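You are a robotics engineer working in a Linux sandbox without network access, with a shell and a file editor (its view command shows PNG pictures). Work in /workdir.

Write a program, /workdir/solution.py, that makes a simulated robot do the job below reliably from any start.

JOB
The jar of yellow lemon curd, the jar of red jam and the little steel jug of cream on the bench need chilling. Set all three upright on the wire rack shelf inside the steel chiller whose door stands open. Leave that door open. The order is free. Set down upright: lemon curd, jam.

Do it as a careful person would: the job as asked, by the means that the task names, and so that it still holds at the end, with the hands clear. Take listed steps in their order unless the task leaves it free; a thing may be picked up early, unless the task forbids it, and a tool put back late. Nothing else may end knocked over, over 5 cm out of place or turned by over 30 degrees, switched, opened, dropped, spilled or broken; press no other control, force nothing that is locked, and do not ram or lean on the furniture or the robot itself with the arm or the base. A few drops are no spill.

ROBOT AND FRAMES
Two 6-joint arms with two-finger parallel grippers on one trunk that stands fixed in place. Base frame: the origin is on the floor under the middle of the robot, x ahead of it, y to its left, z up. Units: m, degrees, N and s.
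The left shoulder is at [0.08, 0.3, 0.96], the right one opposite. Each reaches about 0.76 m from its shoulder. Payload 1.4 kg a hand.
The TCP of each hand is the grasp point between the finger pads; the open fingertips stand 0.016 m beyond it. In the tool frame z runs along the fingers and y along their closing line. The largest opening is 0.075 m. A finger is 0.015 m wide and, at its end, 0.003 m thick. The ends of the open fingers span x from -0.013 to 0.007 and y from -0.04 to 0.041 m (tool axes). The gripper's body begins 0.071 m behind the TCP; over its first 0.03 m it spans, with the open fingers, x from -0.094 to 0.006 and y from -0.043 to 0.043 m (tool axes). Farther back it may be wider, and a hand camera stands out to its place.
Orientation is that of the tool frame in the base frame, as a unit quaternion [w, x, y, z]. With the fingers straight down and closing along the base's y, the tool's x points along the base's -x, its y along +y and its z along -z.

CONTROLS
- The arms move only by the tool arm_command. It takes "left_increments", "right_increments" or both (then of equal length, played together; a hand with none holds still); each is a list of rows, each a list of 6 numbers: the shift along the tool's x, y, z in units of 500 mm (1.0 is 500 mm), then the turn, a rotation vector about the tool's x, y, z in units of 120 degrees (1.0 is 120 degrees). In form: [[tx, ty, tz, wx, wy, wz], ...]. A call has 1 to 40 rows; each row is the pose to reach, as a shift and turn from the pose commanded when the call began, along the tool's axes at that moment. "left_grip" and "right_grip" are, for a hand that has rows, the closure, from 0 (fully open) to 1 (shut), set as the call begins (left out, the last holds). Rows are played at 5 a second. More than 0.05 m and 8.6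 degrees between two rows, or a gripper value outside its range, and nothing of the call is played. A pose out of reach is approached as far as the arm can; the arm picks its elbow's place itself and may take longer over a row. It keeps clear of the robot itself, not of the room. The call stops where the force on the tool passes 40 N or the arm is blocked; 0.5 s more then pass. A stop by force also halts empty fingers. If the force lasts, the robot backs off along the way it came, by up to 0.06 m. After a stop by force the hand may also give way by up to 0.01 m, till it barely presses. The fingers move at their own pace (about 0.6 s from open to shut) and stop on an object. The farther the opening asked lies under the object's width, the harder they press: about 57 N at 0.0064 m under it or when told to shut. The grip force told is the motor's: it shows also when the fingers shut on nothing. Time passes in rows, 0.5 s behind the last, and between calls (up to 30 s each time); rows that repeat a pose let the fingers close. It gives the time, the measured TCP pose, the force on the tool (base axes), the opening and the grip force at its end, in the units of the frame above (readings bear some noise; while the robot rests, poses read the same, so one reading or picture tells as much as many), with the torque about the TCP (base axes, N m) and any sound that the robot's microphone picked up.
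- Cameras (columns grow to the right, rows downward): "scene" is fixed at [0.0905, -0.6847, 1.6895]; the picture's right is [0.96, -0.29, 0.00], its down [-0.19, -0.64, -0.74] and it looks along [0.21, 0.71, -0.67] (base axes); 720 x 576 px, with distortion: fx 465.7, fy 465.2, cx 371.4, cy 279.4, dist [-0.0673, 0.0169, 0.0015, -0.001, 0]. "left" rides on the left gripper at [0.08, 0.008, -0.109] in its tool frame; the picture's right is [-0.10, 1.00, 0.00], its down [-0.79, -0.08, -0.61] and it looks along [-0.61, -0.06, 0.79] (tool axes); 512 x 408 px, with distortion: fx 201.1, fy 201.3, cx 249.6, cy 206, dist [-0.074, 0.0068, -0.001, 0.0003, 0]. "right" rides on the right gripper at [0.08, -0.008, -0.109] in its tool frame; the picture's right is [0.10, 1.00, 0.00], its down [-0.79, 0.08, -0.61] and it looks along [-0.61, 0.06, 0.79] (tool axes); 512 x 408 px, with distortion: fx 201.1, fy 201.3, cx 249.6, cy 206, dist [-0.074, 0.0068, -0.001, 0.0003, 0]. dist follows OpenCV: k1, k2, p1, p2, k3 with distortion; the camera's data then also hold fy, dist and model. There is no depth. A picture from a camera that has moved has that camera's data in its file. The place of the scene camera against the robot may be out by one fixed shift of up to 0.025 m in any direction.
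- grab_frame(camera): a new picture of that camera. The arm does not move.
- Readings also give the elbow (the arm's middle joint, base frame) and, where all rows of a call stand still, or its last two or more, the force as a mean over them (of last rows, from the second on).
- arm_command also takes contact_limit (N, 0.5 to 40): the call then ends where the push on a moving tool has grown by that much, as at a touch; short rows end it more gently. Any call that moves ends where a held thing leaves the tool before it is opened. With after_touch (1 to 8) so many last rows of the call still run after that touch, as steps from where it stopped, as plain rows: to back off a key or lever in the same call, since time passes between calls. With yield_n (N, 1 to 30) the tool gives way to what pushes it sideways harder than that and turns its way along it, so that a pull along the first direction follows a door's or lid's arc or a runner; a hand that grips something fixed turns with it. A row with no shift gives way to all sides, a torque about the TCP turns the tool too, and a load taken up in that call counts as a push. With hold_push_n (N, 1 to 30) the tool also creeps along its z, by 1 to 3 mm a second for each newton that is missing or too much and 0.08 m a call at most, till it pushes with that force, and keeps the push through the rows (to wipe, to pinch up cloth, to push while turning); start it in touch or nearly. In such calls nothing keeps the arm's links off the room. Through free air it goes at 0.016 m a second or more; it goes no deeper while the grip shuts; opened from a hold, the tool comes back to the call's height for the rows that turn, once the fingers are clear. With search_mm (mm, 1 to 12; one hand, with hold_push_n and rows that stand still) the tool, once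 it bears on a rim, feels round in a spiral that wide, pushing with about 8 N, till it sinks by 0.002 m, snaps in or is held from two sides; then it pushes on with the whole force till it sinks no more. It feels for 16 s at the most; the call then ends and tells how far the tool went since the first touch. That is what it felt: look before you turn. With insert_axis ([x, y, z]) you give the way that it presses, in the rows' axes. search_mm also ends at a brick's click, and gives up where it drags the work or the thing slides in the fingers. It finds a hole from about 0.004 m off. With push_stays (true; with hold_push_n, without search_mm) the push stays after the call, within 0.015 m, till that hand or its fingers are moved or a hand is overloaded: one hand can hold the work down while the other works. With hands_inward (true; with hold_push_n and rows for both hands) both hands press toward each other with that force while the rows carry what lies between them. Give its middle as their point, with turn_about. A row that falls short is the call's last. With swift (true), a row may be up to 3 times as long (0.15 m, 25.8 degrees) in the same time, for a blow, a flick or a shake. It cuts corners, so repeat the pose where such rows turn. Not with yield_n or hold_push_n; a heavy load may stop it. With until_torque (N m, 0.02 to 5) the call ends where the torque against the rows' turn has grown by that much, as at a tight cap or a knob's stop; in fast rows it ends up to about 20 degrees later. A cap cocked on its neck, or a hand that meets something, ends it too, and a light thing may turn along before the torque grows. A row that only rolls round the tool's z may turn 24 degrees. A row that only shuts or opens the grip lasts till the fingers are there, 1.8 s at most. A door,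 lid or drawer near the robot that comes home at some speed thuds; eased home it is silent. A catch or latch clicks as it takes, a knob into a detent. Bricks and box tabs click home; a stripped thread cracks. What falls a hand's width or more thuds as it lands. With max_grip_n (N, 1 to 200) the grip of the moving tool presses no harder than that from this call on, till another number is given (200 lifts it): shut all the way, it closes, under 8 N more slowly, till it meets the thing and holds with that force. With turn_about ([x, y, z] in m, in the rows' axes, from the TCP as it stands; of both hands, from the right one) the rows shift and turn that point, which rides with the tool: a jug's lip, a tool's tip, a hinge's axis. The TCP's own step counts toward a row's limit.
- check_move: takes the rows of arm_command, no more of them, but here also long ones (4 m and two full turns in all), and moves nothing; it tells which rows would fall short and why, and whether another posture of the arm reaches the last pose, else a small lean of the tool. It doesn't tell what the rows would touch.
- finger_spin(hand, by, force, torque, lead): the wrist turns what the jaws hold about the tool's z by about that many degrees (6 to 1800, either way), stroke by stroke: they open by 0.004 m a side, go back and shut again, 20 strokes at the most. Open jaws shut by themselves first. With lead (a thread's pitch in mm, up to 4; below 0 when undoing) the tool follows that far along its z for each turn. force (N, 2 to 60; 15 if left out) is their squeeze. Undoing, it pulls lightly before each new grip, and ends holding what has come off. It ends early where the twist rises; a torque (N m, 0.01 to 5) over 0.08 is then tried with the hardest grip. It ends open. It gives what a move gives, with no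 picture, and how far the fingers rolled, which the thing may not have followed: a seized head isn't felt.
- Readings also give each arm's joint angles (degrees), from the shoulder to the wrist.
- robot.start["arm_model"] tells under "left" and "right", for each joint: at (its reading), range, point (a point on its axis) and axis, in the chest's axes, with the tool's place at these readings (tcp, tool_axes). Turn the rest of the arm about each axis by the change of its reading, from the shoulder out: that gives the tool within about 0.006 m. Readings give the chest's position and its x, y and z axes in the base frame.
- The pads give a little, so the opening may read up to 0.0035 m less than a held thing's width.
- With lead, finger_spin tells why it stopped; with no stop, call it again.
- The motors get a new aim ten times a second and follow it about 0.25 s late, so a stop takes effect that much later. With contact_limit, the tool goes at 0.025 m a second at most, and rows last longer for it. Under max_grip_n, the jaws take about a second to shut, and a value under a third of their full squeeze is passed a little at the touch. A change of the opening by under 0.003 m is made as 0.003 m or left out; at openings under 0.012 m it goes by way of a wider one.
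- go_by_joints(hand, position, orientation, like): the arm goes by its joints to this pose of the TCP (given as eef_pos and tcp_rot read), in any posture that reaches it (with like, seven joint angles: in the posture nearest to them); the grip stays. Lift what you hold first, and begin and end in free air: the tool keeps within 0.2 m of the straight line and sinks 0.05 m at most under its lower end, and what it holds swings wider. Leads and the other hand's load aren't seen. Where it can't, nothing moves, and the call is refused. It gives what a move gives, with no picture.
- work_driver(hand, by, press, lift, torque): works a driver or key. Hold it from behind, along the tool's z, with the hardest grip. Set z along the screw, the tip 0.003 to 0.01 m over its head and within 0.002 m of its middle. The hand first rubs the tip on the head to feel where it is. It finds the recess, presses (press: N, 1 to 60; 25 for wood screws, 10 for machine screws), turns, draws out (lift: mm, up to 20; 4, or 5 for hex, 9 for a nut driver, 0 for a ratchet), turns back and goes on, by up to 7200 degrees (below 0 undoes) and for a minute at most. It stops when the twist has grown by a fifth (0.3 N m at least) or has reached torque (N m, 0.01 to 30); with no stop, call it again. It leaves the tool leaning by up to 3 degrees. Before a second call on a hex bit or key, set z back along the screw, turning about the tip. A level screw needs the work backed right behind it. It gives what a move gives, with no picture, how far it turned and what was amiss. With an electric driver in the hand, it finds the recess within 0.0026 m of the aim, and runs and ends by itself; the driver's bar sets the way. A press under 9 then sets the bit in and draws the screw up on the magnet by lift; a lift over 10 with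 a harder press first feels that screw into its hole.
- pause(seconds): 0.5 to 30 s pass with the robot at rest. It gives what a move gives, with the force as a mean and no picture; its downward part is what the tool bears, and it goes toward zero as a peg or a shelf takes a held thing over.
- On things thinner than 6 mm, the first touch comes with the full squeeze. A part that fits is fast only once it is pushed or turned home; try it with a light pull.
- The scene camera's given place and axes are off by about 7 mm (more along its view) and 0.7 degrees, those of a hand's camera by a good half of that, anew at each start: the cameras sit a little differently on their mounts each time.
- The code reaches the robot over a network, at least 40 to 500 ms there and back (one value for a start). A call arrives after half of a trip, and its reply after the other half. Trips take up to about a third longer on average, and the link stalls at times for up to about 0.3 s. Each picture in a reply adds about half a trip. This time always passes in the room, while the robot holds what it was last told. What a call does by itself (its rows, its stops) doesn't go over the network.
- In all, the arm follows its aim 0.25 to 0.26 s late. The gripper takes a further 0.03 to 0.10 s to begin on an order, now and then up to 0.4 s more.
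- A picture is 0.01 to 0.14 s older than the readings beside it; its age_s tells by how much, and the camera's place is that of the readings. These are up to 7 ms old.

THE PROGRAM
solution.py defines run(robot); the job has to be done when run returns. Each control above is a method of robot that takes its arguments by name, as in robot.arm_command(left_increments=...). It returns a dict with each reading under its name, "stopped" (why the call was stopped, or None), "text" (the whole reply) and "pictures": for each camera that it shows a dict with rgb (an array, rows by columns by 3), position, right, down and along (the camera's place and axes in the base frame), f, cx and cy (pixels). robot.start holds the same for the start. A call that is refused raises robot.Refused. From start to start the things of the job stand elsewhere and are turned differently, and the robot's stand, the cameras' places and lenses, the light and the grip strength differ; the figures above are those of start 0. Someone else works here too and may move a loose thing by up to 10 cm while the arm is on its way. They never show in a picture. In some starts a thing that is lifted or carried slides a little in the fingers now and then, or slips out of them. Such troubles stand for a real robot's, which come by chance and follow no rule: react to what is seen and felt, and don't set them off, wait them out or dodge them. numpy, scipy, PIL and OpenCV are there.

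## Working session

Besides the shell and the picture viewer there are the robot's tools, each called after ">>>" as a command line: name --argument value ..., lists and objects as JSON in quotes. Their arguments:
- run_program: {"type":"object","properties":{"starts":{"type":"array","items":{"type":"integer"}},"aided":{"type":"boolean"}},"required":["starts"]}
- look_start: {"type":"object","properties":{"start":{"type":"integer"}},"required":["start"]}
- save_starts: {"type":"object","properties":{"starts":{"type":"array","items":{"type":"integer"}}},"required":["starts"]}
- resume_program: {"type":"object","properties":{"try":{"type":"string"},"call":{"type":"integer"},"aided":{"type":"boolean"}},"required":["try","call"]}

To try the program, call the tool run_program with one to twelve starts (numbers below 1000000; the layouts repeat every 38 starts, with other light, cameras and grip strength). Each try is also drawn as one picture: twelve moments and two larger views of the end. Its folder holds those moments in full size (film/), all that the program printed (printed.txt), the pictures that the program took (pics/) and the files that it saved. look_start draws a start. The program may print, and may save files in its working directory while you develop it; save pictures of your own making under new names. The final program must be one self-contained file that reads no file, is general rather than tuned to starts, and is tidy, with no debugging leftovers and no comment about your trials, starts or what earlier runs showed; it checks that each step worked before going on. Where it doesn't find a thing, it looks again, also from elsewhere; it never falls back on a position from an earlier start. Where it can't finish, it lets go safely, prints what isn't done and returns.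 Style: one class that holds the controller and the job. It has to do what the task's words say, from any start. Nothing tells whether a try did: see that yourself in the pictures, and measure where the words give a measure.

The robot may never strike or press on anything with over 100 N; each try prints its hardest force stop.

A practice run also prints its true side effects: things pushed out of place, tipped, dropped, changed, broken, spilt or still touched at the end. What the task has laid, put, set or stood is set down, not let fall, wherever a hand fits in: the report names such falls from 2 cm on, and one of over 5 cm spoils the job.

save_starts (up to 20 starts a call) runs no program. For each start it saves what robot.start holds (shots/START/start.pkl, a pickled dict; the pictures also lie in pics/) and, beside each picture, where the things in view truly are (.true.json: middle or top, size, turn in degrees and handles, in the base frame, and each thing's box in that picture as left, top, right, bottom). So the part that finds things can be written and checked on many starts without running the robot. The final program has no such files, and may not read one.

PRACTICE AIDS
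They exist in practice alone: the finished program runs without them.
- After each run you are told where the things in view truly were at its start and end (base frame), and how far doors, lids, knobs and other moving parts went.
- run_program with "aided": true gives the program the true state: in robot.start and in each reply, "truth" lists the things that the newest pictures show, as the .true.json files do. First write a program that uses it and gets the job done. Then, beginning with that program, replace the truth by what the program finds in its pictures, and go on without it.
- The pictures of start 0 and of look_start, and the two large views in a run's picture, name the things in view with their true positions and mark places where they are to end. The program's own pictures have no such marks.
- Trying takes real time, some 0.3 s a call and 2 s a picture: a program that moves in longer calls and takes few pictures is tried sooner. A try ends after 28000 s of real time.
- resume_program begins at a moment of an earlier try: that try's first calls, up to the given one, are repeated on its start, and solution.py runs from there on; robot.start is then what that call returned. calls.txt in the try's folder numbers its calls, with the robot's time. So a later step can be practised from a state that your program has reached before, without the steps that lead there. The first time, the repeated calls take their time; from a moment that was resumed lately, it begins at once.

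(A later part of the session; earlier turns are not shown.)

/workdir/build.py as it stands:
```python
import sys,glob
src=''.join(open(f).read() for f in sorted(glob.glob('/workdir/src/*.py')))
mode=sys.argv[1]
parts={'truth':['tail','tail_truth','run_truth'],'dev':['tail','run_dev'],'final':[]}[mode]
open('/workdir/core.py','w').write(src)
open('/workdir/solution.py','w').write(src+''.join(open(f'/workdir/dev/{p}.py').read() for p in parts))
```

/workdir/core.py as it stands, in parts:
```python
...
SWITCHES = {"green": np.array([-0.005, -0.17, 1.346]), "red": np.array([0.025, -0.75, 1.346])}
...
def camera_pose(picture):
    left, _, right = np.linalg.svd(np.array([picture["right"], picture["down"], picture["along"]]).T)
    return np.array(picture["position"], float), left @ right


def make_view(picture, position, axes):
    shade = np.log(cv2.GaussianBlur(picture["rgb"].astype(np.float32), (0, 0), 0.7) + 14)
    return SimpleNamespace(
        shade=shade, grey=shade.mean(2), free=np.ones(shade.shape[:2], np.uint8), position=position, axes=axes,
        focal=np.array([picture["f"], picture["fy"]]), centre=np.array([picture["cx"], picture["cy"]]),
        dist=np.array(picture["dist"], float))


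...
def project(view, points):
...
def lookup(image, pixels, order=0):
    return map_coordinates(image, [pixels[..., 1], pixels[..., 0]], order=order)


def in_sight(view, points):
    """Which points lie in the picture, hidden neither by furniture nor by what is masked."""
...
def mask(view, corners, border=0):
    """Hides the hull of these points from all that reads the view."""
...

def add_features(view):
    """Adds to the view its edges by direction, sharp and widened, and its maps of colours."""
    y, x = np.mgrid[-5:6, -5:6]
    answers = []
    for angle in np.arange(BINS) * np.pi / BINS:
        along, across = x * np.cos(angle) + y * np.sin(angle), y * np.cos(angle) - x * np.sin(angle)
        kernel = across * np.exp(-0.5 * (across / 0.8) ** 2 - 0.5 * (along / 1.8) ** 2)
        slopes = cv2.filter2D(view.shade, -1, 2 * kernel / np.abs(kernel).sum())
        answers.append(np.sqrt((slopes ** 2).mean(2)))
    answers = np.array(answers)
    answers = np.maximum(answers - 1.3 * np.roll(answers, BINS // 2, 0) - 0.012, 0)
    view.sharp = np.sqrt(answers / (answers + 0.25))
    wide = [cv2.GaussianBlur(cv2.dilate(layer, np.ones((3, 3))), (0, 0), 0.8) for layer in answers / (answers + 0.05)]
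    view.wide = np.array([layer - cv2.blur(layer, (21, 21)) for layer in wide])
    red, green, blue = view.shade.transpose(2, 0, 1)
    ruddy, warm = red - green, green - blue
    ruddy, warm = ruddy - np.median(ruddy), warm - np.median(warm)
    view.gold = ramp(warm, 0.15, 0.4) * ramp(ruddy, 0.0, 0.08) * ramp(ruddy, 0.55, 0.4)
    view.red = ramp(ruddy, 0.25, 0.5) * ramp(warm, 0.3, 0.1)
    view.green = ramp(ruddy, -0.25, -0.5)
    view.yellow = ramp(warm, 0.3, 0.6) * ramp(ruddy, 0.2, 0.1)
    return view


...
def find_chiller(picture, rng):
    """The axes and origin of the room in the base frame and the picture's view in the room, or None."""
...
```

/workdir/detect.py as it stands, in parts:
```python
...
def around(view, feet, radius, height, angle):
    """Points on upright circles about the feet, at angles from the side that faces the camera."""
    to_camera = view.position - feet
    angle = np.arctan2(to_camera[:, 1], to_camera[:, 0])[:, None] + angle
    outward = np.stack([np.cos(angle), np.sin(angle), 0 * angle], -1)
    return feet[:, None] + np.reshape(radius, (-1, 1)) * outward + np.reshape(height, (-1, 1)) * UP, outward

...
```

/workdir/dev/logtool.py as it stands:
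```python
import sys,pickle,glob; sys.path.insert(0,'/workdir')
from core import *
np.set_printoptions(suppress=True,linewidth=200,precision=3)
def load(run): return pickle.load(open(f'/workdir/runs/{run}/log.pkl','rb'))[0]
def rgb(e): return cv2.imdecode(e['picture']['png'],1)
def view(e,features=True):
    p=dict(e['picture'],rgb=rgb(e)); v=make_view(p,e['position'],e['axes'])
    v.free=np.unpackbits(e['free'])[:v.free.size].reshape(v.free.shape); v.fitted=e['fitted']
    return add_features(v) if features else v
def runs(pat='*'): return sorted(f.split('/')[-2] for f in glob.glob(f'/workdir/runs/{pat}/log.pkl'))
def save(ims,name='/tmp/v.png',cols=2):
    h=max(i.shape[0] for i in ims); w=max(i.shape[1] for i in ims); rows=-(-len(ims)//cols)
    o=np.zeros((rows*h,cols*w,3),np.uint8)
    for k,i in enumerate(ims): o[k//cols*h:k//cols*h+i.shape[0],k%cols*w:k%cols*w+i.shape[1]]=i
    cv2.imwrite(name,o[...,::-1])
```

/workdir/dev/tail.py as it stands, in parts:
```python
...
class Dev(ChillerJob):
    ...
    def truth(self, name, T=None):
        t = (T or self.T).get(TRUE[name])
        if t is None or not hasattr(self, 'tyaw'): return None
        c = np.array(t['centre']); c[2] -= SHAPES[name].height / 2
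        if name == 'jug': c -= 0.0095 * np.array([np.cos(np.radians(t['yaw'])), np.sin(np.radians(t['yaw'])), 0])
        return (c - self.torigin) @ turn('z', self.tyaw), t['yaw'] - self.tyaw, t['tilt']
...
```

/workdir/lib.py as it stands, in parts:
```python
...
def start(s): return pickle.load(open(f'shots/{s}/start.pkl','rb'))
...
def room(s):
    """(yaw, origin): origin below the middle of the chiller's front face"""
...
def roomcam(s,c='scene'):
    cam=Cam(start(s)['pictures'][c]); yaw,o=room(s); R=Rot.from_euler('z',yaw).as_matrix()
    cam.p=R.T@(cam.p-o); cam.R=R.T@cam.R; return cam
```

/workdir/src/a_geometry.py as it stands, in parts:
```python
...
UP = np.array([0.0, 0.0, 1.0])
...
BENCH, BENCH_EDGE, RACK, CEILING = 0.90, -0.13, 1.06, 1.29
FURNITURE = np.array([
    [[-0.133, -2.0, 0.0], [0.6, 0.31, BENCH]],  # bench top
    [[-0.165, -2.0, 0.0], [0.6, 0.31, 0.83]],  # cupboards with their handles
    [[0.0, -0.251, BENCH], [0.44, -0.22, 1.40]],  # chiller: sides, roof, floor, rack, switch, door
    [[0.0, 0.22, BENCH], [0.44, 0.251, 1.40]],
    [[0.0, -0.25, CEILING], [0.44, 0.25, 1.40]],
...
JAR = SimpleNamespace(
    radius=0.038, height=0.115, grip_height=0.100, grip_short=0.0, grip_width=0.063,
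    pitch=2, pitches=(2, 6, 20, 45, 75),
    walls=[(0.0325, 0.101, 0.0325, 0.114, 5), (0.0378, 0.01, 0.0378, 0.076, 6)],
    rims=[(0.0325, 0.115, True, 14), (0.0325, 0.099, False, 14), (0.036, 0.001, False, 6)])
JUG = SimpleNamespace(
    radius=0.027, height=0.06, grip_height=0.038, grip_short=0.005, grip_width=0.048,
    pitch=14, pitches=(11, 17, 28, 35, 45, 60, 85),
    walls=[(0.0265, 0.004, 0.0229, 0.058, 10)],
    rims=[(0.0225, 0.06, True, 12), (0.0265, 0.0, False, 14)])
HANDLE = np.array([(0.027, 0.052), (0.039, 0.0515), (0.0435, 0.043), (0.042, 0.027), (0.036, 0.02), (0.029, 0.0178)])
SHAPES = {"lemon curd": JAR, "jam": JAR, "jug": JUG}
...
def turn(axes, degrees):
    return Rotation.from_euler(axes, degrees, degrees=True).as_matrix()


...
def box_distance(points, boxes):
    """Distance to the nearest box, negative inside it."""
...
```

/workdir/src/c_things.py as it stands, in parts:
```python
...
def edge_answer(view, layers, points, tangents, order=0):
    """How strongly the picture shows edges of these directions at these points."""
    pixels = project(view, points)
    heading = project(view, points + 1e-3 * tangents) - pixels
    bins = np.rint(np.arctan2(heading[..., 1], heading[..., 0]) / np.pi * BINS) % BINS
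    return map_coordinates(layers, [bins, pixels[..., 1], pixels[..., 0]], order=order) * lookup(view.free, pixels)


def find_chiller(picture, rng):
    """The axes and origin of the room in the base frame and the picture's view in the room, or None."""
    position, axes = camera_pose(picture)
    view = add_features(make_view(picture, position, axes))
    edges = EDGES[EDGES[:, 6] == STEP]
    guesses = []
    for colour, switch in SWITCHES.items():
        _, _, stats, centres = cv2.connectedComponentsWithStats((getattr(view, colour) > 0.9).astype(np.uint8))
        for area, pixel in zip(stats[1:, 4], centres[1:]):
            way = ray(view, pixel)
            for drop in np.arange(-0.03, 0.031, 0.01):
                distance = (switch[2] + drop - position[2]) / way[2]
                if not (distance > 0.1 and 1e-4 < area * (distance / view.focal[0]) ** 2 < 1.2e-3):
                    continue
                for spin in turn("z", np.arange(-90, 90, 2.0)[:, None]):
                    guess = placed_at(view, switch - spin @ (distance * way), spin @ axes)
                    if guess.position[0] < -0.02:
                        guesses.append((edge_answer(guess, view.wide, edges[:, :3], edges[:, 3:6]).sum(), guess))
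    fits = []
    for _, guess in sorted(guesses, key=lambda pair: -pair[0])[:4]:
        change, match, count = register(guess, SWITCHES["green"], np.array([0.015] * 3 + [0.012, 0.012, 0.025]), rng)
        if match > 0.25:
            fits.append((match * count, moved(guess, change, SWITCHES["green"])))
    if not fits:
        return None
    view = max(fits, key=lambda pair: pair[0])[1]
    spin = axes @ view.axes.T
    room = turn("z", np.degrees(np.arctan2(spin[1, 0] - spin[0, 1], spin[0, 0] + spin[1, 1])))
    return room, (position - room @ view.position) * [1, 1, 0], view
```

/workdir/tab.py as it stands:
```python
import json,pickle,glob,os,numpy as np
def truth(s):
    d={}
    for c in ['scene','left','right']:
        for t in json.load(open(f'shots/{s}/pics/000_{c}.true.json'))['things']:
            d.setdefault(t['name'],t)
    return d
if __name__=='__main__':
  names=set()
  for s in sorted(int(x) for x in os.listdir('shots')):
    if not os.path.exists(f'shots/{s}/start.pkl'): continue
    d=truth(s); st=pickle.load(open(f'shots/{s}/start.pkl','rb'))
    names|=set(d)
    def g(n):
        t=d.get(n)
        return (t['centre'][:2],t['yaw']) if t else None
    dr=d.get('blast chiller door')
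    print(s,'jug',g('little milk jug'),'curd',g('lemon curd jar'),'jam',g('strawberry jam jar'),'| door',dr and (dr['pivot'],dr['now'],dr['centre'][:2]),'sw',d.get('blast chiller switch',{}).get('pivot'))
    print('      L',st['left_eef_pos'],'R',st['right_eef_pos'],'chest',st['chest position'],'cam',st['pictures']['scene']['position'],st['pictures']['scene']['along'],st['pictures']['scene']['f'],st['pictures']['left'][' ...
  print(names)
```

```bash
cd /workdir; python build.py truth; cd dev; python -c "
from logtool import *
L=load('016_start5'); M=load('010_start3')
print([(i,e['stage'],e['camera'],e['held']) for i,e in enumerate(M)])
save([rgb(e)[::-1,::-1] for e in (L[0],L[1],L[13],L[14],L[15],L[20],M[0],M[1],M[-1])],cols=3)
"
```

```text
[(0, 'survey', 'left', None), (1, 'survey', 'right', None), (2, 'survey', 'scene', None), (3, 'pick', 'left', None), (4, 'pick', 'left', None), (5, 'put', 'left', 'lemon curd'), (6, 'work', 'left', None), (7, 'pick', 'left', None), (8, 'pick', 'left', None), (9, 'pick', 'left', None), (10, 'put', 'left', 'jam'), (11, 'work', 'left', None), (12, 'pick', 'left', None), (13, 'pick', 'left', None), (14, 'put', 'left', 'jug'), (15, 'work', 'left', None)]
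```

View /tmp/v.png

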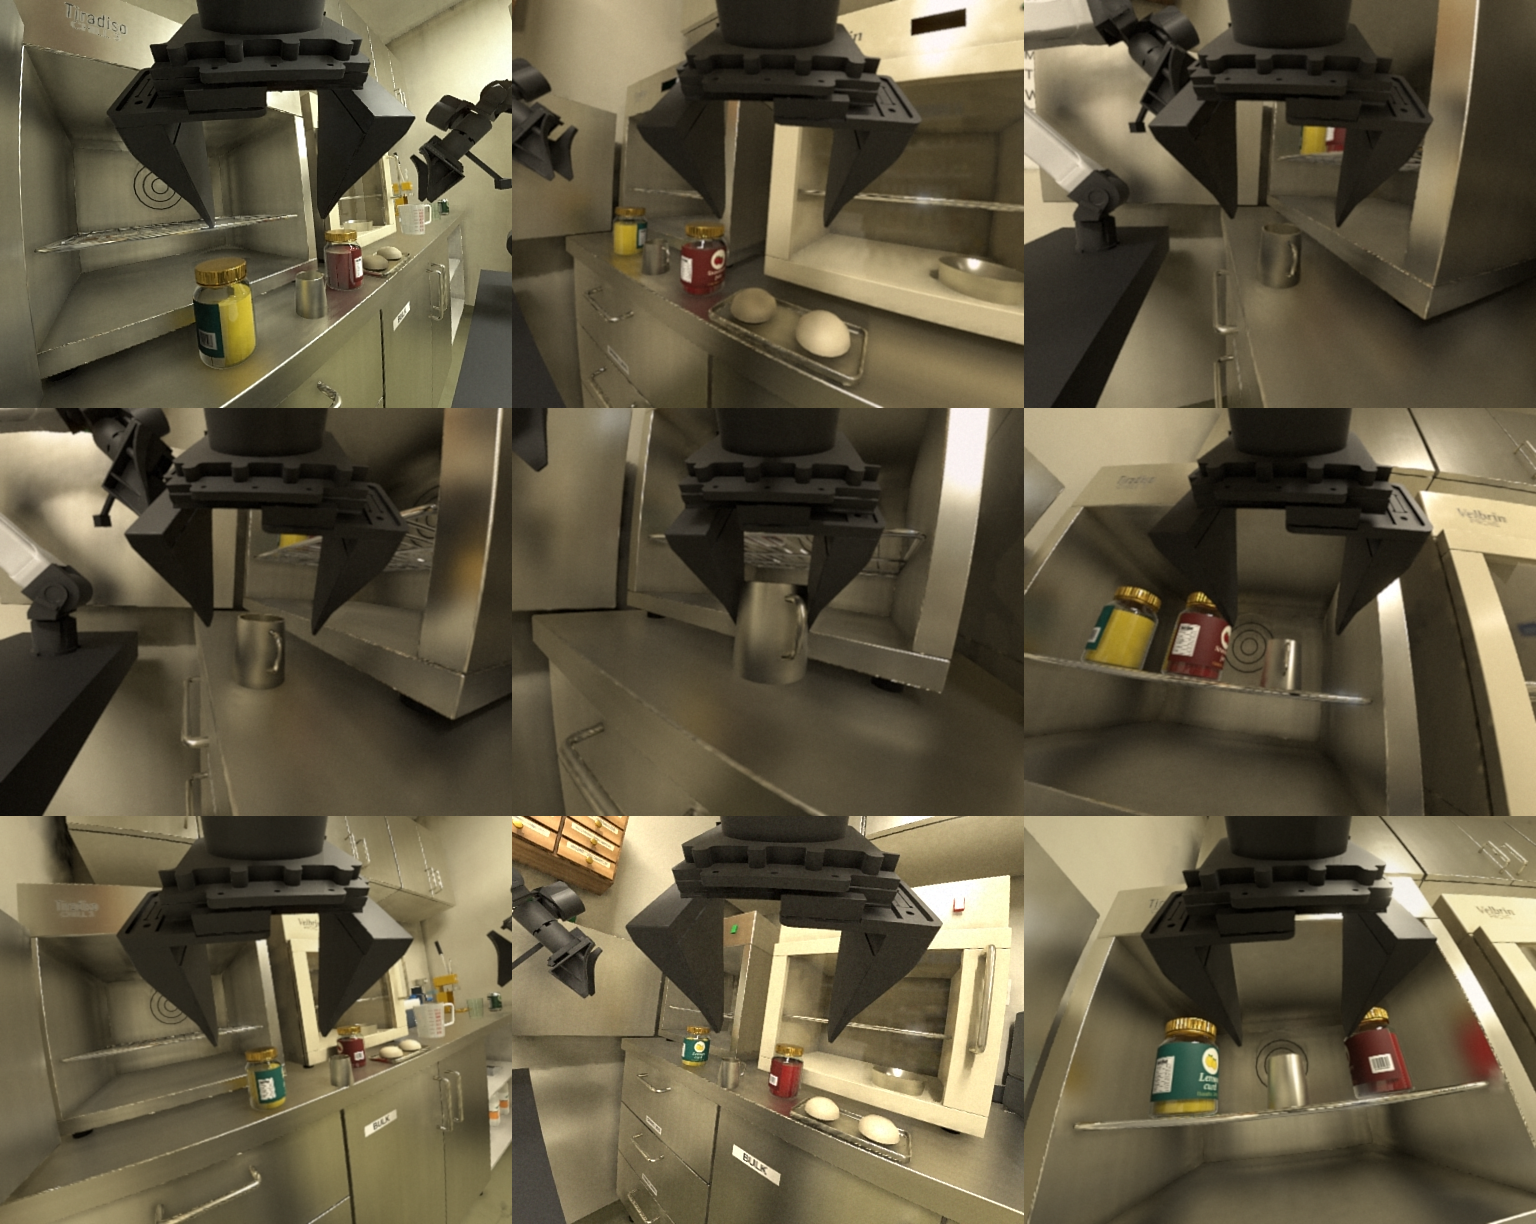

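```bash
cd /workdir && cat >> src/c_things.py <<'EOF'


def around(view, feet, radius, height, angle):
    """Points on upright circles about the feet, at angles from the side that faces the camera."""
    to_camera = view.position - feet
    angle = np.arctan2(to_camera[:, 1], to_camera[:, 0])[:, None] + angle
    outward = np.stack([np.cos(angle), np.sin(angle), 0 * angle], -1)
    return feet[:, None] + np.reshape(radius, (-1, 1)) * outward + np.reshape(height, (-1, 1)) * UP, outward


def outline(view, shape, feet):
    """Points and directions of the edges that an upright thing shows if it stands at these feet."""
    distance = np.linalg.norm((view.position - feet)[:, :2], axis=1, keepdims=True)
    points, tangents = [], []
    for r0, z0, r1, z1, count in shape.walls:
        radius = np.linspace(r0, r1, count)
        for side in (-1, 1):
            grazing = side * np.arccos(np.minimum(radius / distance, 1))
            wall, outward = around(view, feet, radius, np.linspace(z0, z1, count), grazing)
            points.append(wall)
            tangents.append(UP + outward * (r1 - r0) / (z1 - z0))
    for radius, height, is_top, count in shape.rims:
        angle = np.linspace(-1.25, 1.25, count)
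        if is_top and view.position[2] > feet[:, 2].mean() + height + 0.01:
            angle = np.r_[angle, angle + np.pi]
        rim, outward = around(view, feet, radius, height, angle)
        points.append(rim)
        tangents.append(np.cross(UP, outward))
    return np.concatenate(points, 1), np.concatenate(tangents, 1)


def likeness(view, name, feet):
    """For each foot, how much the view speaks for the named thing standing there (or, below 0, against it)."""
    points, tangents = outline(view, SHAPES[name], feet)
    seen = np.repeat(in_sight(view, points[:, 1::3]), 3, 1)
    count = min(seen.shape[1], points.shape[1])
    answer = edge_answer(view, view.wide, points, tangents)
    score = (answer[:, :count] * seen[:, :count]).mean(1)
    if name == "jug":
        return score - 0.15 * seen.mean(1)
    angle = np.linspace(-1, 1, 5)
    lid = project(view, around(view, feet, 0.0325, np.repeat([0.104, 0.112], 5), np.tile(angle, 2))[0])
    body = project(view, around(view, feet, 0.036, np.repeat([0.02, 0.04, 0.06], 5), np.tile(angle, 3))[0])
    filling = view.red if name == "jam" else np.maximum(view.yellow, view.green)
    colour = np.sqrt(lookup(view.gold, lid).mean(1) * lookup(filling, body).mean(1))
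    return score + (0.6 * colour - 0.4) * seen.mean(1)


def lattice(*spans):
    return np.stack(np.meshgrid(*spans, indexing="ij"), -1)


def sharpen(view, shape, foot, reach, lift):
    """The foot near this one, at most by the lift higher or lower, whose outline lies best on the view's edges."""
    toward = (foot - view.position) * [1, 1, 0] / np.linalg.norm((foot - view.position)[:2])
    axes = np.array([toward, np.cross(UP, toward), UP]) * [[1.5 * reach], [reach], [lift]]
    for layers, size in ((view.wide, 1.0), (view.sharp, 0.4), (view.sharp, 0.12)):
        span = np.linspace(-size, size, 9)
        feet = foot + lattice(span, span, span if lift else [0]).reshape(-1, 3) @ axes
        foot = feet[np.argmax(edge_answer(view, layers, *outline(view, shape, feet), 1).mean(1))]
    return foot


def hide(view, shape, foot):
    """Masks a thing in the view."""
    ring = around(view, foot[None], 1.0, 0.0, np.arange(12) * np.pi / 6)[1][0]
    levels = [(radius, z) for r0, z0, r1, z1, _ in shape.walls for radius, z in ((r0, z0), (r1, z1))]
    mask(view, np.concatenate([foot + radius * ring + z * UP for radius, z in levels + [(shape.radius, 0)]]), 2)
EOF
python build.py truth; cat > dev/ev1.py <<'EOF'
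from logtool import *
from scipy.ndimage import maximum_filter
import time,copy
for r in runs(sys.argv[1]):
    L=load(r); print(r)
    for i,e in enumerate(L):
        if e['held'] or e['stage']=='end': continue
        v=view(e); out=f"{i:2d} {e['stage'][:4]} {e['camera'][0]} {int(e['fitted'])}"
        for n in SHAPES:
            t=e['truth'][n]
            if t is None or n not in e['fresh'] or t[2]>8: out+=' |'+' '*38; continue
            w=copy.copy(v)
            if n=='jug':
                for m in ('jam','lemon curd'):
                    if e['truth'][m] is not None: hide(w,JAR,e['truth'][m][0])
            d=np.linalg.norm(t[0]-v.position); onrack=t[0][2]>1
            step=0.003
            feet=lattice(np.arange(0.03,0.16,step) if onrack else np.arange(-.125,.06,step),np.arange(t[0][1]-.15,t[0][1]+.15,step),[RACK if onrack else BENCH])[:,:,0]
            s=likeness(w,n,feet.reshape(-1,3)).reshape(feet.shape[:2]); feet=feet.reshape(-1,3); s=s.ravel()
            dist=np.linalg.norm((feet-t[0])[:,:2],axis=1); near=dist<0.015
            f=feet[near][np.argmax(s[near])]
            f2=sharpen(w,SHAPES[n],f,0.005,0.006*(e['camera']!='scene'))
            out+=f" | {n[:3]} d{d:.2f} {s[near].max():5.2f}/{s[dist>.03].max():5.2f}>{likeness(w,n,f2[None])[0]:5.2f} "+' '.join(f'{x:3.0f}' for x in (f2-t[0])*1e3)
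        print(out)
EOF
cd dev; time python ev1.py '016_start5'; python ev1.py '010_start[03]'
```

```text
016_start5
 0 surv l 1 | lem d0.32  0.46/ 0.10> 0.47   4  -2  -1 | jam d0.49  0.16/-0.02> 0.09   6  -8  -2 | jug d0.39  0.16/ 0.06> 0.16  -1   1   3
 1 surv r 1 | lem d0.63  0.25/ 0.16> 0.27   2   4  -1 | jam d0.41  0.17/ 0.02> 0.16   4   5  -4 | jug d0.49  0.09/ 0.02> 0.09   2  -1  -2
 2 surv s 1 | lem d1.25  0.38/ 0.07> 0.36   0   0   1 | jam d1.09  0.37/ 0.06> 0.38  -1   0   1 | jug d1.15  0.18/ 0.09> 0.19   1   2   0
 3 pick l 1 | lem d0.29  0.00/ 0.00> 0.00 -17 -14  -9 | jam d0.22  0.36/ 0.13> 0.38   0  -1   2 | jug d0.20  0.15/ 0.03> 0.15  -6  -2   0
 4 pick l 1 | lem d0.27  0.00/ 0.00> 0.00 -15 -14  -9 | jam d0.18  0.32/ 0.03> 0.31   1   0   1 | jug d0.17  0.09/ 0.04> 0.09   1   1   0
 6 work l 1 | lem d0.23  0.00/ 0.00> 0.00 -29  -1  -9 | jam d0.26  0.23/-0.02> 0.24   6  -3   3 | jug d0.29  0.00/ 0.00> 0.00 -24   2  -9
 7 pick l 1 | lem d0.21  0.32/ 0.16> 0.34   8  -4   2 | jam d0.36  0.07/-0.06> 0.01  -1  -0  -1 | jug d0.29  0.21/ 0.06> 0.22  -1   2  -0
 8 pick l 1 | lem d0.19  0.31/ 0.13> 0.26   5  -1  -1 | jam d0.34  0.04/-0.02> 0.03   0   1  -0 | jug d0.27  0.21/ 0.04> 0.22  -1   4  -0
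 9 pick l 1 | lem d0.21  0.35/ 0.08> 0.34   5  -4   3 | jam d0.35 -0.02/-0.07>-0.03   2  -3   3 | jug d0.30  0.20/ 0.06> 0.21  -1   2   0
10 pick l 1 | lem d0.18  0.30/ 0.11> 0.30   1   1   1 | jam d0.33 -0.03/-0.02>-0.06  -6   2   6 | jug d0.27  0.22/ 0.04> 0.21  -2   2  -0
12 work l 1 | lem d0.26  0.38/ 0.17> 0.37   7   1   2 | jam d0.29  0.35/ 0.00> 0.35   2  -3   1 | jug d0.33  0.00/ 0.00> 0.00 -24   2  -9
13 pick r 1 | lem d0.51 -0.03/ 0.00>-0.06   4  -5   5 | jam d0.41 -0.01/ 0.00>-0.02   7  12  -0 | jug d0.26  0.15/ 0.03> 0.11   3   4  -3
14 pick r 1 | lem d0.48 -0.03/ 0.00>-0.02  -1 -10  10 | jam d0.38  0.00/ 0.00>-0.02 -19  -1  -3 | jug d0.21  0.17/ 0.03> 0.18   0  -0   0
16 work r 1 | lem d0.49  0.00/ 0.00>-0.01 -15 -15  -3 | jam d0.41 -0.04/ 0.00>-0.05   4   5   7 | jug d0.25  0.15/ 0.00> 0.17  -3   2   1
17 pick r 1 | lem d0.52  0.17/ 0.11> 0.14   1   2   3 | jam d0.44 -0.02/ 0.00>-0.03   3   4   3 | jug d0.21  0.04/ 0.07> 0.04   2   2   1
18 pick r 1 | lem d0.50  0.08/ 0.07>-0.12  -2 -13  10 | jam d0.42 -0.03/ 0.00>-0.08   0   1  -1 | jug d0.19 -0.01/ 0.05> 0.05   1   0   7
20 work r 1 | lem d0.38  0.42/ 0.20> 0.40   1   1   2 | jam d0.31  0.08/ 0.06> 0.09  16  13   2 | jug d0.27  0.14/ 0.08> 0.13   0   0   1
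010_start0
 0 surv l 1 | lem d0.32  0.30/ 0.04> 0.28   8  -4  -4 | jam d0.51  0.14/ 0.10> 0.11   6  -7  -2 | jug d0.39  0.13/ 0.04> 0.05   6  -8  -5
 1 surv r 1 | lem d0.59  0.25/ 0.16> 0.30  10  19  -3 | jam d0.42  0.25/ 0.06> 0.25   6   4  -3 | jug d0.51  0.15/ 0.01> 0.14  -2  -6   3
 2 surv s 1 | lem d1.20  0.37/ 0.16> 0.29   1   1   1 | jam d1.05  0.34/ 0.05> 0.33  -1  -2   1 | jug d1.13  0.12/ 0.10> 0.12  -1  -0   0
 3 pick l 1 | lem d0.21  0.24/ 0.14> 0.16   3  -1   0 | jam d0.43  0.11/ 0.18> 0.07   8 -16   0 | jug d0.30  0.10/ 0.03> 0.10   0   4   0
 4 pick l 1 | lem d0.18  0.21/ 0.06> 0.17   1  -1   2 | jam d0.40  0.12/ 0.07> 0.13   8 -10   1 | jug d0.27  0.08/ 0.02> 0.09  -0   3   0
 6 work l 1 | lem d0.26  0.27/ 0.09> 0.26   6  -1   2 | jam d0.44  0.00/ 0.00> 0.00 -26   8  -9 | jug d0.32  0.00/ 0.00> 0.00 -24   2  -9
 7 pick l 1 | lem d0.50  0.21/ 0.04> 0.23   3   8   5 | jam d0.21  0.34/ 0.03> 0.35   2  -1   1 | jug d0.22  0.18/ 0.04> 0.18  -2   0   0
 8 pick l 1 | lem d0.49  0.15/ 0.00> 0.13   6   9   7 | jam d0.18  0.29/ 0.05> 0.29   1  -0   0 | jug d0.21  0.16/ 0.04> 0.17  -3  -1   0
10 work l 1 | lem d0.25  0.36/ 0.18> 0.38  -2  -0  -0 | jam d0.26  0.26/ 0.01> 0.28   6  -4   3 | jug d0.30  0.00/ 0.00> 0.00 -24   1  -9
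11 pick r 1 | lem d0.51  0.03/ 0.00> 0.02   6   6   6 | jam d0.43 -0.06/ 0.00>-0.16   5   4   3 | jug d0.21  0.08/ 0.06> 0.13   6   4   3
12 pick r 1 | lem d0.49 -0.02/ 0.00>-0.08  19  12  -3 | jam d0.41 -0.06/ 0.00>-0.16   3   2   2 | jug d0.18  0.01/ 0.04> 0.02  -8  -8   5
14 work r 1 | lem d0.37  0.38/ 0.06> 0.35  -5  -4  -1 | jam d0.30  0.13/ 0.10> 0.12  -3   0  -0 | jug d0.27  0.04/ 0.08> 0.07  -6  -0  -1
010_start3
 0 surv l 1 | lem d0.45  0.22/ 0.09> 0.17   9  -3  -1 | jam d0.65  0.13/ 0.10> 0.13   2  -1  -4 | jug d0.52  0.12/ 0.06> 0.12  -5   4   2
 1 surv r 1 | lem d0.67  0.22/ 0.18> 0.23  10  12  -3 | jam d0.51  0.43/ 0.28> 0.44  13   7  -2 | jug d0.52  0.11/ 0.07> 0.11  -0   2   0
 2 surv s 1 | lem d1.13  0.44/ 0.07> 0.41   0  -0   1 | jam d0.97  0.42/ 0.08> 0.38  -0  -2   1 | jug d1.01  0.18/ 0.10> 0.19   1   0   0
 3 pick l 1 | lem d0.21  0.20/ 0.05> 0.20   6  -1   5 | jam d0.40 -0.13/ 0.00>-0.14   6  -9   1 | jug d0.26  0.08/ 0.13> 0.09  -4   3   1
 4 pick l 1 | lem d0.18  0.15/ 0.12> 0.19   4   1   5 | jam d0.38 -0.11/ 0.00>-0.13   4  -6   3 | jug d0.24  0.05/ 0.09> 0.06  -2   2   1
 6 work l 1 | lem d0.25  0.22/ 0.05> 0.23   7  -1   2 | jam d0.64  0.00/ 0.00> 0.00 -23   4  -9 | jug d0.52  0.00/ 0.00> 0.00 -22   4  -9
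 7 pick l 1 | lem d0.65  0.00/ 0.00> 0.00 -12 -20  -9 | jam d0.20  0.34/ 0.11> 0.38  10   2   4 | jug d0.17  0.11/ 0.12> 0.11  -2  -2   0
 8 pick l 1 | lem d0.64  0.01/ 0.00> 0.00   0   4   2 | jam d0.22  0.38/ 0.09> 0.38   7   0   3 | jug d0.17  0.13/ 0.07> 0.15   4   4   1
 9 pick l 1 | lem d0.62  0.00/ 0.00> 0.00 -12 -20  -9 | jam d0.18  0.33/ 0.11> 0.25  -1   0   2 | jug d0.14  0.12/ 0.10> 0.13  -3  -1  -0
11 work l 1 | lem d0.34  0.29/ 0.06> 0.28   4   5   3 | jam d0.26  0.44/ 0.10> 0.48   4  -1   3 | jug d0.31  0.00/ 0.00> 0.00 -23   3  -9
12 pick l 1 | lem d0.62  0.05/ 0.00> 0.04   1   4   5 | jam d0.48  0.01/-0.00>-0.05  19  14  -8 | jug d0.21  0.18/ 0.09> 0.19  -8   2  -2
13 pick l 1 | lem d0.61  0.07/ 0.00> 0.04   5  10   6 | jam d0.46 -0.05/ 0.00>-0.05  16  12  -3 | jug d0.19  0.17/ 0.15> 0.16  -2   2   0
15 work l 1 | lem d0.29  0.22/ 0.08> 0.21  -4  -2  -1 | jam d0.31  0.12/ 0.07> 0.11   4  -3  -1 | jug d0.27  0.08/ 0.02> 0.08 -10  -0  -1
real	0m22.616s
user	0m21.647s
sys	0m1.102s
```

```bash
cd /workdir/dev && cat > show.py <<'EOF'
from logtool import *
def crop(e,v,name,foot,size=330,marks=True,im=None):
    sh=SHAPES[name]; c=project(v,foot+sh.height/2*UP); d=(foot+sh.height/2*UP-v.position)@v.axes[:,2]; half=max(14,v.focal[0]*(sh.height*.55+.025)/d)
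    k=size/(2*half); s=-1 if e['camera']!='scene' else 1
    M=np.array([[s*k,0,size/2-s*k*c[0]],[0,s*k,size/2-s*k*c[1]]])
    o=cv2.warpAffine(rgb(e) if im is None else im,M,(size,size),flags=cv2.INTER_CUBIC)
    o=np.clip(o*(230/np.percentile(o,98)),0,255).astype(np.uint8)
    def dots(P,col):
        for p in project(v,P)@M[:,:2].T+M[:,2]: cv2.circle(o,tuple(int(x) for x in p.round()),1,col,-1)
    if marks: dots(outline(v,sh,foot[None])[0][0],(0,255,0))
    return o,dots
if __name__=='__main__':
    ims=[]
    for a in sys.argv[1:]:
        r,i=a.split(':'); e=load(r)[int(i)]; v=view(e); t=e['truth']['jug']
        o,dots=crop(e,v,'jug',t[0]); h=np.radians(t[1])
        dots(t[0]+HANDLE[:,:1]*[np.cos(h),np.sin(h),0]+HANDLE[:,1:]*UP,(255,0,0)); ims.append(o)
    save(ims,cols=4)
EOF
python show.py 010_start0:11 010_start0:12 010_start0:14 016_start5:17 016_start5:18 010_start3:12 010_start3:13 010_start3:3 010_start3:7 010_start3:9 016_start5:4 016_start5:14
```

```text
(no output)
```

View /tmp/v.png

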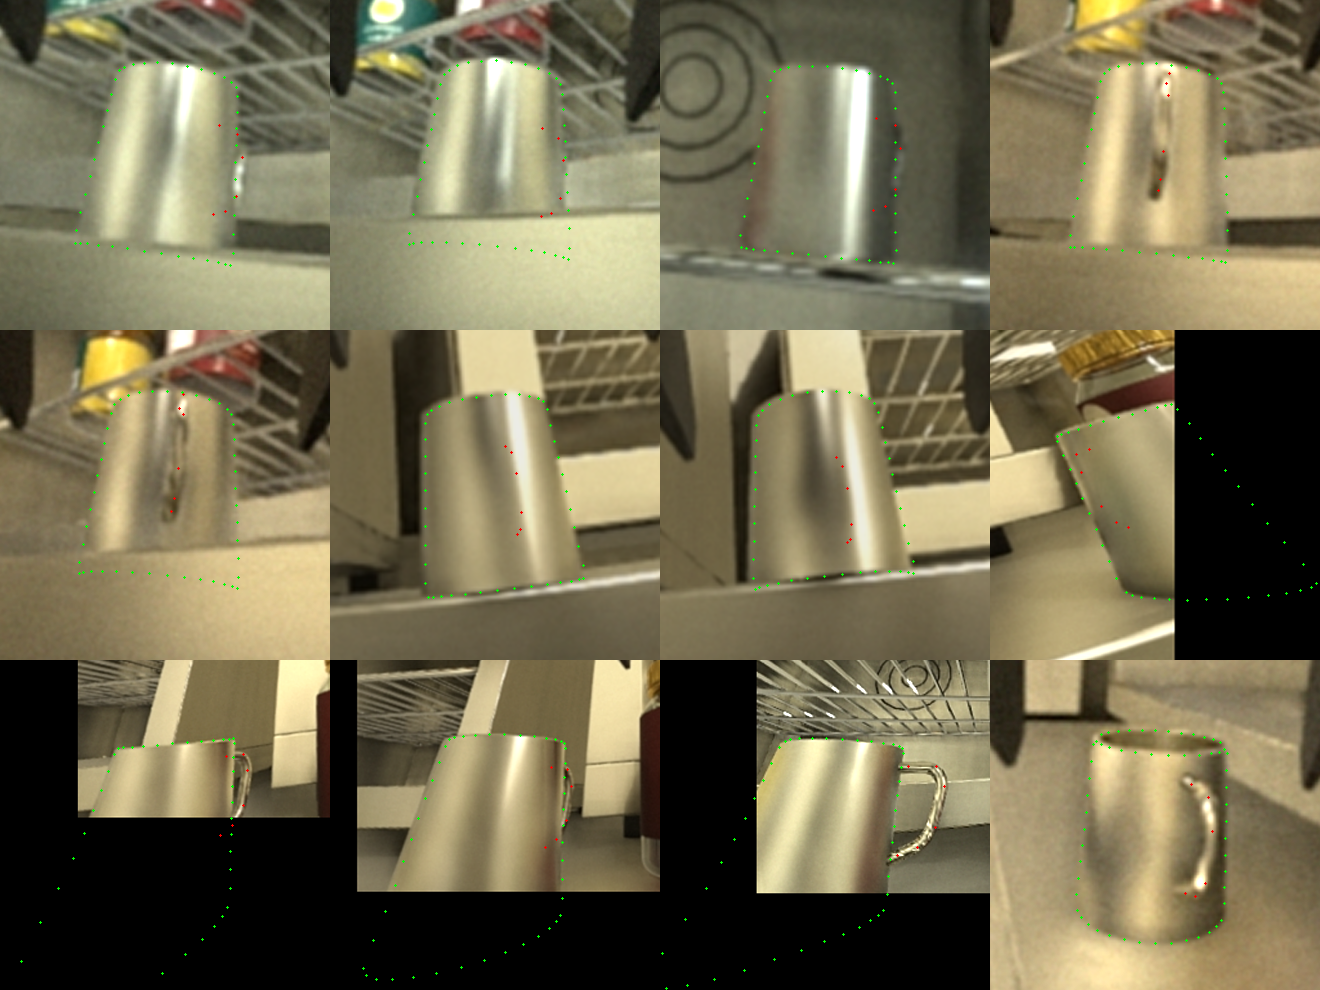

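```bash
cd /workdir/dev && cat ../t2.py | head -30; cat ../lib.py; ls ../shots | wc -l; python - <<'EOF'
from logtool import *
for r in runs('0*'):
    try: L=load(r)
    except Exception as ex: continue
    prev=None
    for i,e in enumerate(L):
        if not isinstance(e,dict) or 'truth' not in e: break
        if prev is not None and not e['held'] and not prev['held'] and e['stage']=='pick':
            for n in SHAPES:
                a,b=prev['truth'][n],e['truth'][n]
                if a is not None and b is not None and np.linalg.norm(a[0]-b[0])>.01:
                    h=e['camera']; print(r,i,n,(b[0]-a[0]).round(3),'turn',round(b[1]-a[1]),'tcp dist before',np.linalg.norm(prev['poses'][h][:3]-a[0]-SHAPES[n].grip_height*UP).round(3),'now',np.linalg.norm(e['poses'][h][:3]-a[0]-SHAPES[n].grip_height*UP).round(3))
        prev=e
EOF
```

```text
from detect import *
from hv import draw
import lib,time,pickle
from motion import box_distance,FURNITURE
np.set_printoptions(precision=3,suppress=True,linewidth=170)
NAMES={'lemon curd':'lemon curd jar','jam':'strawberry jam jar','jug':'little milk jug'}
def truefoot(T,name,yaw,o):
    t=T[NAMES[name]]; c=np.array(t['centre']); c[2]=t['foot_top_z'][0]
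    if name=='jug': a=np.radians(t['yaw']); c-=0.0095*np.array([np.cos(a),np.sin(a),0])
    return turn('z',-np.degrees(yaw))@(c-o)
def cam(p):
    A=np.array([p['right'],p['down'],p['along']]).T; u,_,v=np.linalg.svd(A); return np.array(p['position']),u@v
if __name__=='__main__':
  F=grid(np.array([-0.015,-0.27,0.9]),(0.105,0.48),0.003); F=F[box_distance(F+[0,0,.06],FURNITURE)>0.02]
  for s in lib.ALL:
    p=lib.start(s)['pictures']['scene']; t=time.time(); r=find_chiller(p,*cam(p),np.random.default_rng(0)); yaw,o=lib.room(s)
    if r is None: print(s,'NONE'); continue
    R,org,v,q=r; out=f"{s} yaw {np.degrees(np.arctan2(R[1,0],R[0,0])-yaw):.1f} o {((org-o)[:2]*1e3).round()} q {q:.2f} t {time.time()-t:.1f}"
    for n in NAMES:
        sc,seen=likeness(v,n,F); f=sharpen([v],n,F[np.argmax(sc)]); e=f-truefoot(lib.truth(s),n,yaw,o); out+=f" | {np.linalg.norm(e)*1e3:.0f} {sc.max():.2f}/{sc[np.linalg.norm(F-f,axis=1)>.03].max():.2f}"
    print(out,f'{time.time()-t:.1f}',flush=True)
import json,pickle,os,numpy as np,cv2
from scipy.spatial.transform import Rotation as Rot
from scipy.optimize import least_squares
from tab import truth
np.set_printoptions(precision=4,suppress=True,linewidth=170)
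STARTS=[s for s in range(38) if s!=34]; ALL=[s for s in range(76) if s%38!=34]
def start(s): return pickle.load(open(f'shots/{s}/start.pkl','rb'))
class Cam:
    def __init__(s,p):
        s.p=np.array(p['position'],float); R=np.array([p['right'],p['down'],p['along']],float).T
        u,_,v=np.linalg.svd(R); s.R=u@v
        s.K=np.array([[p['f'],0,p['cx']],[0,p.get('fy',p['f']),p['cy']],[0,0,1.]]); s.d=np.array(p.get('dist',[0]*5),float); s.rgb=p.get('rgb')
    def moved(s,x):
        import copy; c=copy.copy(s); c.p=s.p+x[:3]; c.R=Rot.from_rotvec(x[3:6]).as_matrix()@s.R; return c
    def proj(s,P):
        P=np.atleast_2d(np.asarray(P,float)); q=(P-s.p)@s.R; z=np.maximum(q[:,2],1e-3); x=q[:,0]/z; y=q[:,1]/z
        r2=np.minimum(x*x+y*y,6); k1,k2,p1,p2,k3=s.d; g=1+k1*r2+k2*r2*r2+k3*r2**3
        xd=x*g+2*p1*x*y+p2*(r2+2*x*x); yd=y*g+p1*(r2+2*y*y)+2*p2*x*y
        return np.stack([s.K[0,0]*xd+s.K[0,2],s.K[1,1]*yd+s.K[1,2]],1)
    def ray(s,uv):
        uv=np.atleast_2d(np.asarray(uv,float))
        n=cv2.undistortPointsIter(uv[:,None,:],s.K,s.d,None,None,(3,40,1e-9))[:,0]
        d=np.c_[n,np.ones(len(n))]@s.R.T; return d/np.linalg.norm(d,axis=1,keepdims=True)
    def hit(s,uv,ax,val):
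        d=s.ray(uv); return s.p+d*((val-s.p[ax])/d[:,ax])[:,None]
def room(s):
    """(yaw, origin): origin below the middle of the chiller's front face"""
    d=truth(s)
    if 'blast chiller door' in d:
        t=d['blast chiller door']; pv=np.array(t['pivot']); v=pv[:2]-np.array(t['centre'][:2]); yaw=np.radians(round(np.degrees(np.arctan2(v[1],v[0])-np.arctan2(.017,.247))/5)*5)
        R=Rot.from_euler('z',yaw).as_matrix(); o=pv+R@[0.037,-0.246,0]
    else:
        t=d['blast chiller shelf']; yaw=np.radians(t['yaw']-90); R=Rot.from_euler('z',yaw).as_matrix(); o=np.array(t['top'])+R@[-0.17,0,0]
    o[2]=0; return yaw,o
def roomcam(s,c='scene'):
    cam=Cam(start(s)['pictures'][c]); yaw,o=room(s); R=Rot.from_euler('z',yaw).as_matrix()
    cam.p=R.T@(cam.p-o); cam.R=R.T@cam.R; return cam
74
010_start1 3 lemon curd [ 0.011 -0.083  0.   ] turn -1 tcp dist before 0.303 now 0.085
010_start2 3 lemon curd [0.005 0.072 0.   ] turn 1 tcp dist before 0.316 now 0.085
010_start3 7 jam [-0.007  0.029  0.   ] turn 0 tcp dist before 0.604 now 0.088
016_start5 8 lemon curd [-0.011 -0.028  0.   ] turn 1 tcp dist before 0.088 now 0.061
```

```bash
cd /workdir/dev && cat > scenes.py <<'EOF'
# cache registered scene views of the saved shots as log-like entries
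from logtool import *
import os; os.chdir('/workdir')
import lib,json
NAMES={'lemon curd':'lemon curd jar','jam':'strawberry jam jar','jug':'little milk jug'}
out=[]
for s in lib.ALL:
    p=lib.start(s)['pictures']['scene']; r=find_chiller(p,np.random.default_rng(0)); yaw,o=lib.room(s)
    if r is None: print(s,'NONE'); continue
    v=r[2]; T=lib.truth(s); tr={}
    for n in NAMES:
        t=T.get(NAMES[n])
        if t is None: tr[n]=None; continue
        c=np.array(t['centre']); c[2]=.9
        if n=='jug': a=np.radians(t['yaw']); c-=0.0095*np.array([np.cos(a),np.sin(a),0])
        tr[n]=(turn('z',-np.degrees(yaw))@(c-o),t['yaw']-np.degrees(yaw),0)
    q={k:x for k,x in p.items() if k!='rgb'}; q['png']=cv2.imencode('.png',p['rgb'])[1]
    dy=np.degrees(np.arctan2(r[0][1,0],r[0][0,0])-yaw); do=np.linalg.norm(r[1]-o)
    if abs(dy)>1.5 or do>.03: print(s,dy,do)
    out.append(dict(camera='scene',picture=q,position=v.position,axes=v.axes,fitted=True,free=np.packbits(v.free),stage=f's{s}',held=None,truth=tr,fresh=[n for n in tr if tr[n]]))
os.makedirs('runs/000_scenes',exist_ok=True); pickle.dump((out,[]),open('runs/000_scenes/log.pkl','wb'))
EOF
time python scenes.py
```

```text
46 NONE
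real	2m26.997s
user	3m37.713s
sys	0m1.264s
```

```bash
cd /workdir/dev && python - <<'EOF'
from logtool import *
import os; os.chdir('/workdir')
import lib
p=lib.start(46)['pictures']['scene']; v=add_features(make_view(p,*camera_pose(p)))
for c in SWITCHES:
    for th in (0.9,0.5,0.2):
        _,_,st,ce=cv2.connectedComponentsWithStats((getattr(v,c)>th).astype(np.uint8)); print(c,th,[(int(a),x.round()) for a,x in zip(st[1:,4],ce[1:]) if a>5][:8])
yaw,o=lib.room(46)
for c,s in SWITCHES.items():
    px=project(v,o+turn('z',np.degrees(yaw))@s); print(c,px,p['rgb'][int(px[1])-3:int(px[1])+4:3,int(px[0])-6:int(px[0])+7:3].reshape(-1,3).tolist() if 0<px[0]<715 and 0<px[1]<570 else None)
save([p['rgb']],cols=1)
EOF
```

```text
green 0.9 [(1293, array([167.,  10.])), (10, array([90.,  0.])), (14, array([102.,   1.])), (9, array([166.,   1.])), (14, array([198.,   4.])), (10, array([216.,   5.])), (263, array([425., 191.])), (254, array([371., 344.]))]
green 0.5 [(1491, array([168.,  10.])), (16, array([90.,  1.])), (18, array([102.,   1.])), (12, array([116.,   2.])), (16, array([166.,   2.])), (25, array([199.,   5.])), (292, array([425., 191.])), (330, array([372., 344.]))]
green 0.2 [(1634, array([168.,  10.])), (20, array([90.,  1.])), (22, array([102.,   1.])), (21, array([115.,   2.])), (6, array([129.,   1.])), (26, array([166.,   2.])), (8, array([185.,   1.])), (30, array([199.,   4.]))]
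red 0.9 [(12, array([322., 457.])), (600, array([339., 479.]))]
red 0.5 [(19, array([322., 457.])), (835, array([340., 481.]))]
red 0.2 [(1040, array([340., 481.]))]
green [441.7943 193.3218] [[143, 131, 97], [143, 134, 99], [140, 132, 95], [143, 133, 98], [142, 132, 98], [144, 133, 99], [141, 131, 95], [143, 132, 98], [144, 135, 99], [141, 132, 97], [141, 130, 96], [145, 134, 99], [139, 130, 95], [141, 131, 97], [142, 131, 98]]
red [429.5212 856.7116] None
```

View /tmp/v.png

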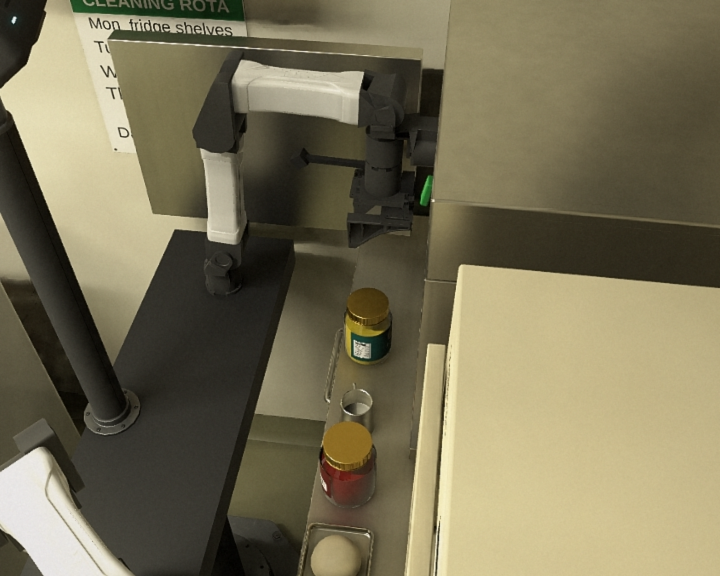

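```bash
cd /workdir && python - <<'EOF'
import lib,numpy as np
P=np.array([lib.roomcam(s).p for s in lib.ALL]); B=np.array([lib.start(s)['pictures']['scene']['position'] for s in lib.ALL])
print(P.min(0),P.max(0),B.min(0),B.max(0))
o=np.argsort(-P[:,0])[:10]; print([(lib.ALL[i],P[i].round(2)) for i in o])
print(np.abs(B[:37]-B[37:]).max(0))
EOF
sed -i 's/if guess.position\[0\] < -0.02:/if guess.position[0] < 0.15:/' src/c_things.py; python build.py truth; cd dev; python - <<'EOF'
from logtool import *
import os; os.chdir('/workdir')
import lib,core
reg=core.register
def r2(*a,**k):
    o=reg(*a,**k); print(a[0].position,o[1:]); return o
core.register=r2
for s in (46,8):
    p=lib.start(s)['pictures']['scene']; r=find_chiller(p,np.random.default_rng(0)); yaw,o=lib.room(s); print(lib.roomcam(s).p)
    if r: print(np.degrees(np.arctan2(r[0][1,0],r[0][0,0])-yaw),r[1]-o)
EOF
```

```text
[-1.0273 -1.2469  1.473 ] [-0.0029  0.1614  2.1671] [-0.7381 -0.9069  1.473 ] [0.5204 0.5613 2.1671]
[(46, array([-0.  , -0.79,  1.86])), (10, array([-0.01, -0.86,  1.81])), (64, array([-0.04, -0.87,  2.17])), (63, array([-0.07, -0.75,  1.89])), (31, array([-0.08, -0.78,  1.9 ])), (58, array([-0.09, -0.98,  2.07])), (47, array([-0.12, -0.77,  1.83])), (15, array([-0.13, -0.77,  1.78])), (19, array([-0.13, -0.78,  1.89])), (61, array([-0.13, -0.88,  1.8 ]))]
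[0.7326 1.0173 0.6353]
[ 0.0148 -0.7821  1.851 ] (np.float64(0.5473907290536246), 366)
[ 0.0152 -0.7942  1.861 ] (np.float64(0.5398594487757491), 373)
[ 0.0144 -0.77    1.841 ] (np.float64(0.5548391919468619), 358)
[ 0.0156 -0.8063  1.871 ] (np.float64(0.5100649920340596), 437)
[-0.0029 -0.793   1.861 ]
0.4866983769347588 [-0.0129  0.0066 -0.    ]
[-0.3481 -0.9969  2.0723] (np.float64(0.5252347322267485), 675)
[-0.3477 -0.9964  2.0723] (np.float64(0.5262721771351603), 675)
[-0.3434 -0.9855  2.0623] (np.float64(0.5205935910627775), 675)
[-0.3425 -0.993   2.0623] (np.float64(0.5233402488132985), 676)
[-0.3618 -0.9953  2.0823]
-0.05925981563381348 [0.0024 0.0013 0.    ]
```

```bash
cd /workdir/dev && cat > ev2.py <<'EOF'
# features of true and false jug peaks
from logtool import *
import copy,core,inspect
from scipy.ndimage import maximum_filter
src=inspect.getsource(add_features).replace("    view.wide =","    view.raw=np.array(wide)\n    view.wide =").replace('def add_features','def feats'); exec(src)
def F(v,feet):
    P,T=outline(v,JUG,feet); seen=in_sight(v,P); a=edge_answer(v,v.wide,P,T)*seen; r=edge_answer(v,v.raw,P,T)*seen; n=P.shape[1]
    parts=[slice(0,10),slice(10,20),slice(20,n-14),slice(n-14,n)]
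    I,o=around(v,feet,0.024,np.repeat([.01,.018,.026,.034,.042,.05],5),np.tile(np.linspace(-.9,.9,5),6)); si=in_sight(v,I)
    ih=(edge_answer(v,v.raw,I,np.cross(UP,o))*si).sum(1)/np.maximum(si.sum(1),8); iv=(edge_answer(v,v.raw,I,0*o+UP)*si).sum(1)/np.maximum(si.sum(1),8)
    px=project(v,I); col=np.maximum.reduce([lookup(m,px) for m in (v.gold,v.red,v.green,v.yellow)]).mean(1)
    return np.stack([a[:,p].mean(1) for p in parts]+[r[:,p].mean(1) for p in parts]+[seen[:,p].mean(1) for p in parts]+[ih,iv,col],1)
D=[]
for r in runs(sys.argv[1]):
    for i,e in enumerate(load(r)):
        t=e['truth']['jug']
        if e['held'] or e['stage']=='end' or t is None or 'jug' not in e['fresh'] or t[2]>8 or not e['fitted']: continue
        v=feats(view(e,False))
        for m in ('jam','lemon curd'):
            if e['truth'][m] is not None: hide(v,JAR,e['truth'][m][0])
        if in_sight(v,outline(v,JUG,t[0][None])[0]).mean()<.5: continue
        onrack=t[0][2]>1; step=.003
        feet=lattice(np.arange(0.03,0.16,step) if onrack else np.arange(-.12,.04,step),np.arange(t[0][1]-.25,t[0][1]+.25,step),[RACK if onrack else BENCH])[:,:,0].reshape(-1,3)
        feet=feet[box_distance(feet+.04*UP,FURNITURE)>.018]
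        f=F(v,feet); dist=np.linalg.norm((feet-t[0])[:,:2],axis=1)
        keep=(dist<.012)|((dist>.03)&(f[:,4:8].mean(1)>np.percentile(f[:,4:8].mean(1),60)))
        D.append((r,i,e['camera'],e['stage'],np.linalg.norm(t[0]-v.position),f[keep].astype(np.float32),dist[keep]))
pickle.dump(D,open('/tmp/D.pkl','wb')); print(len(D))
EOF
time python ev2.py '0[01][06]*'
```

```text
146
real	4m11.100s
user	3m48.549s
sys	0m21.556s
```

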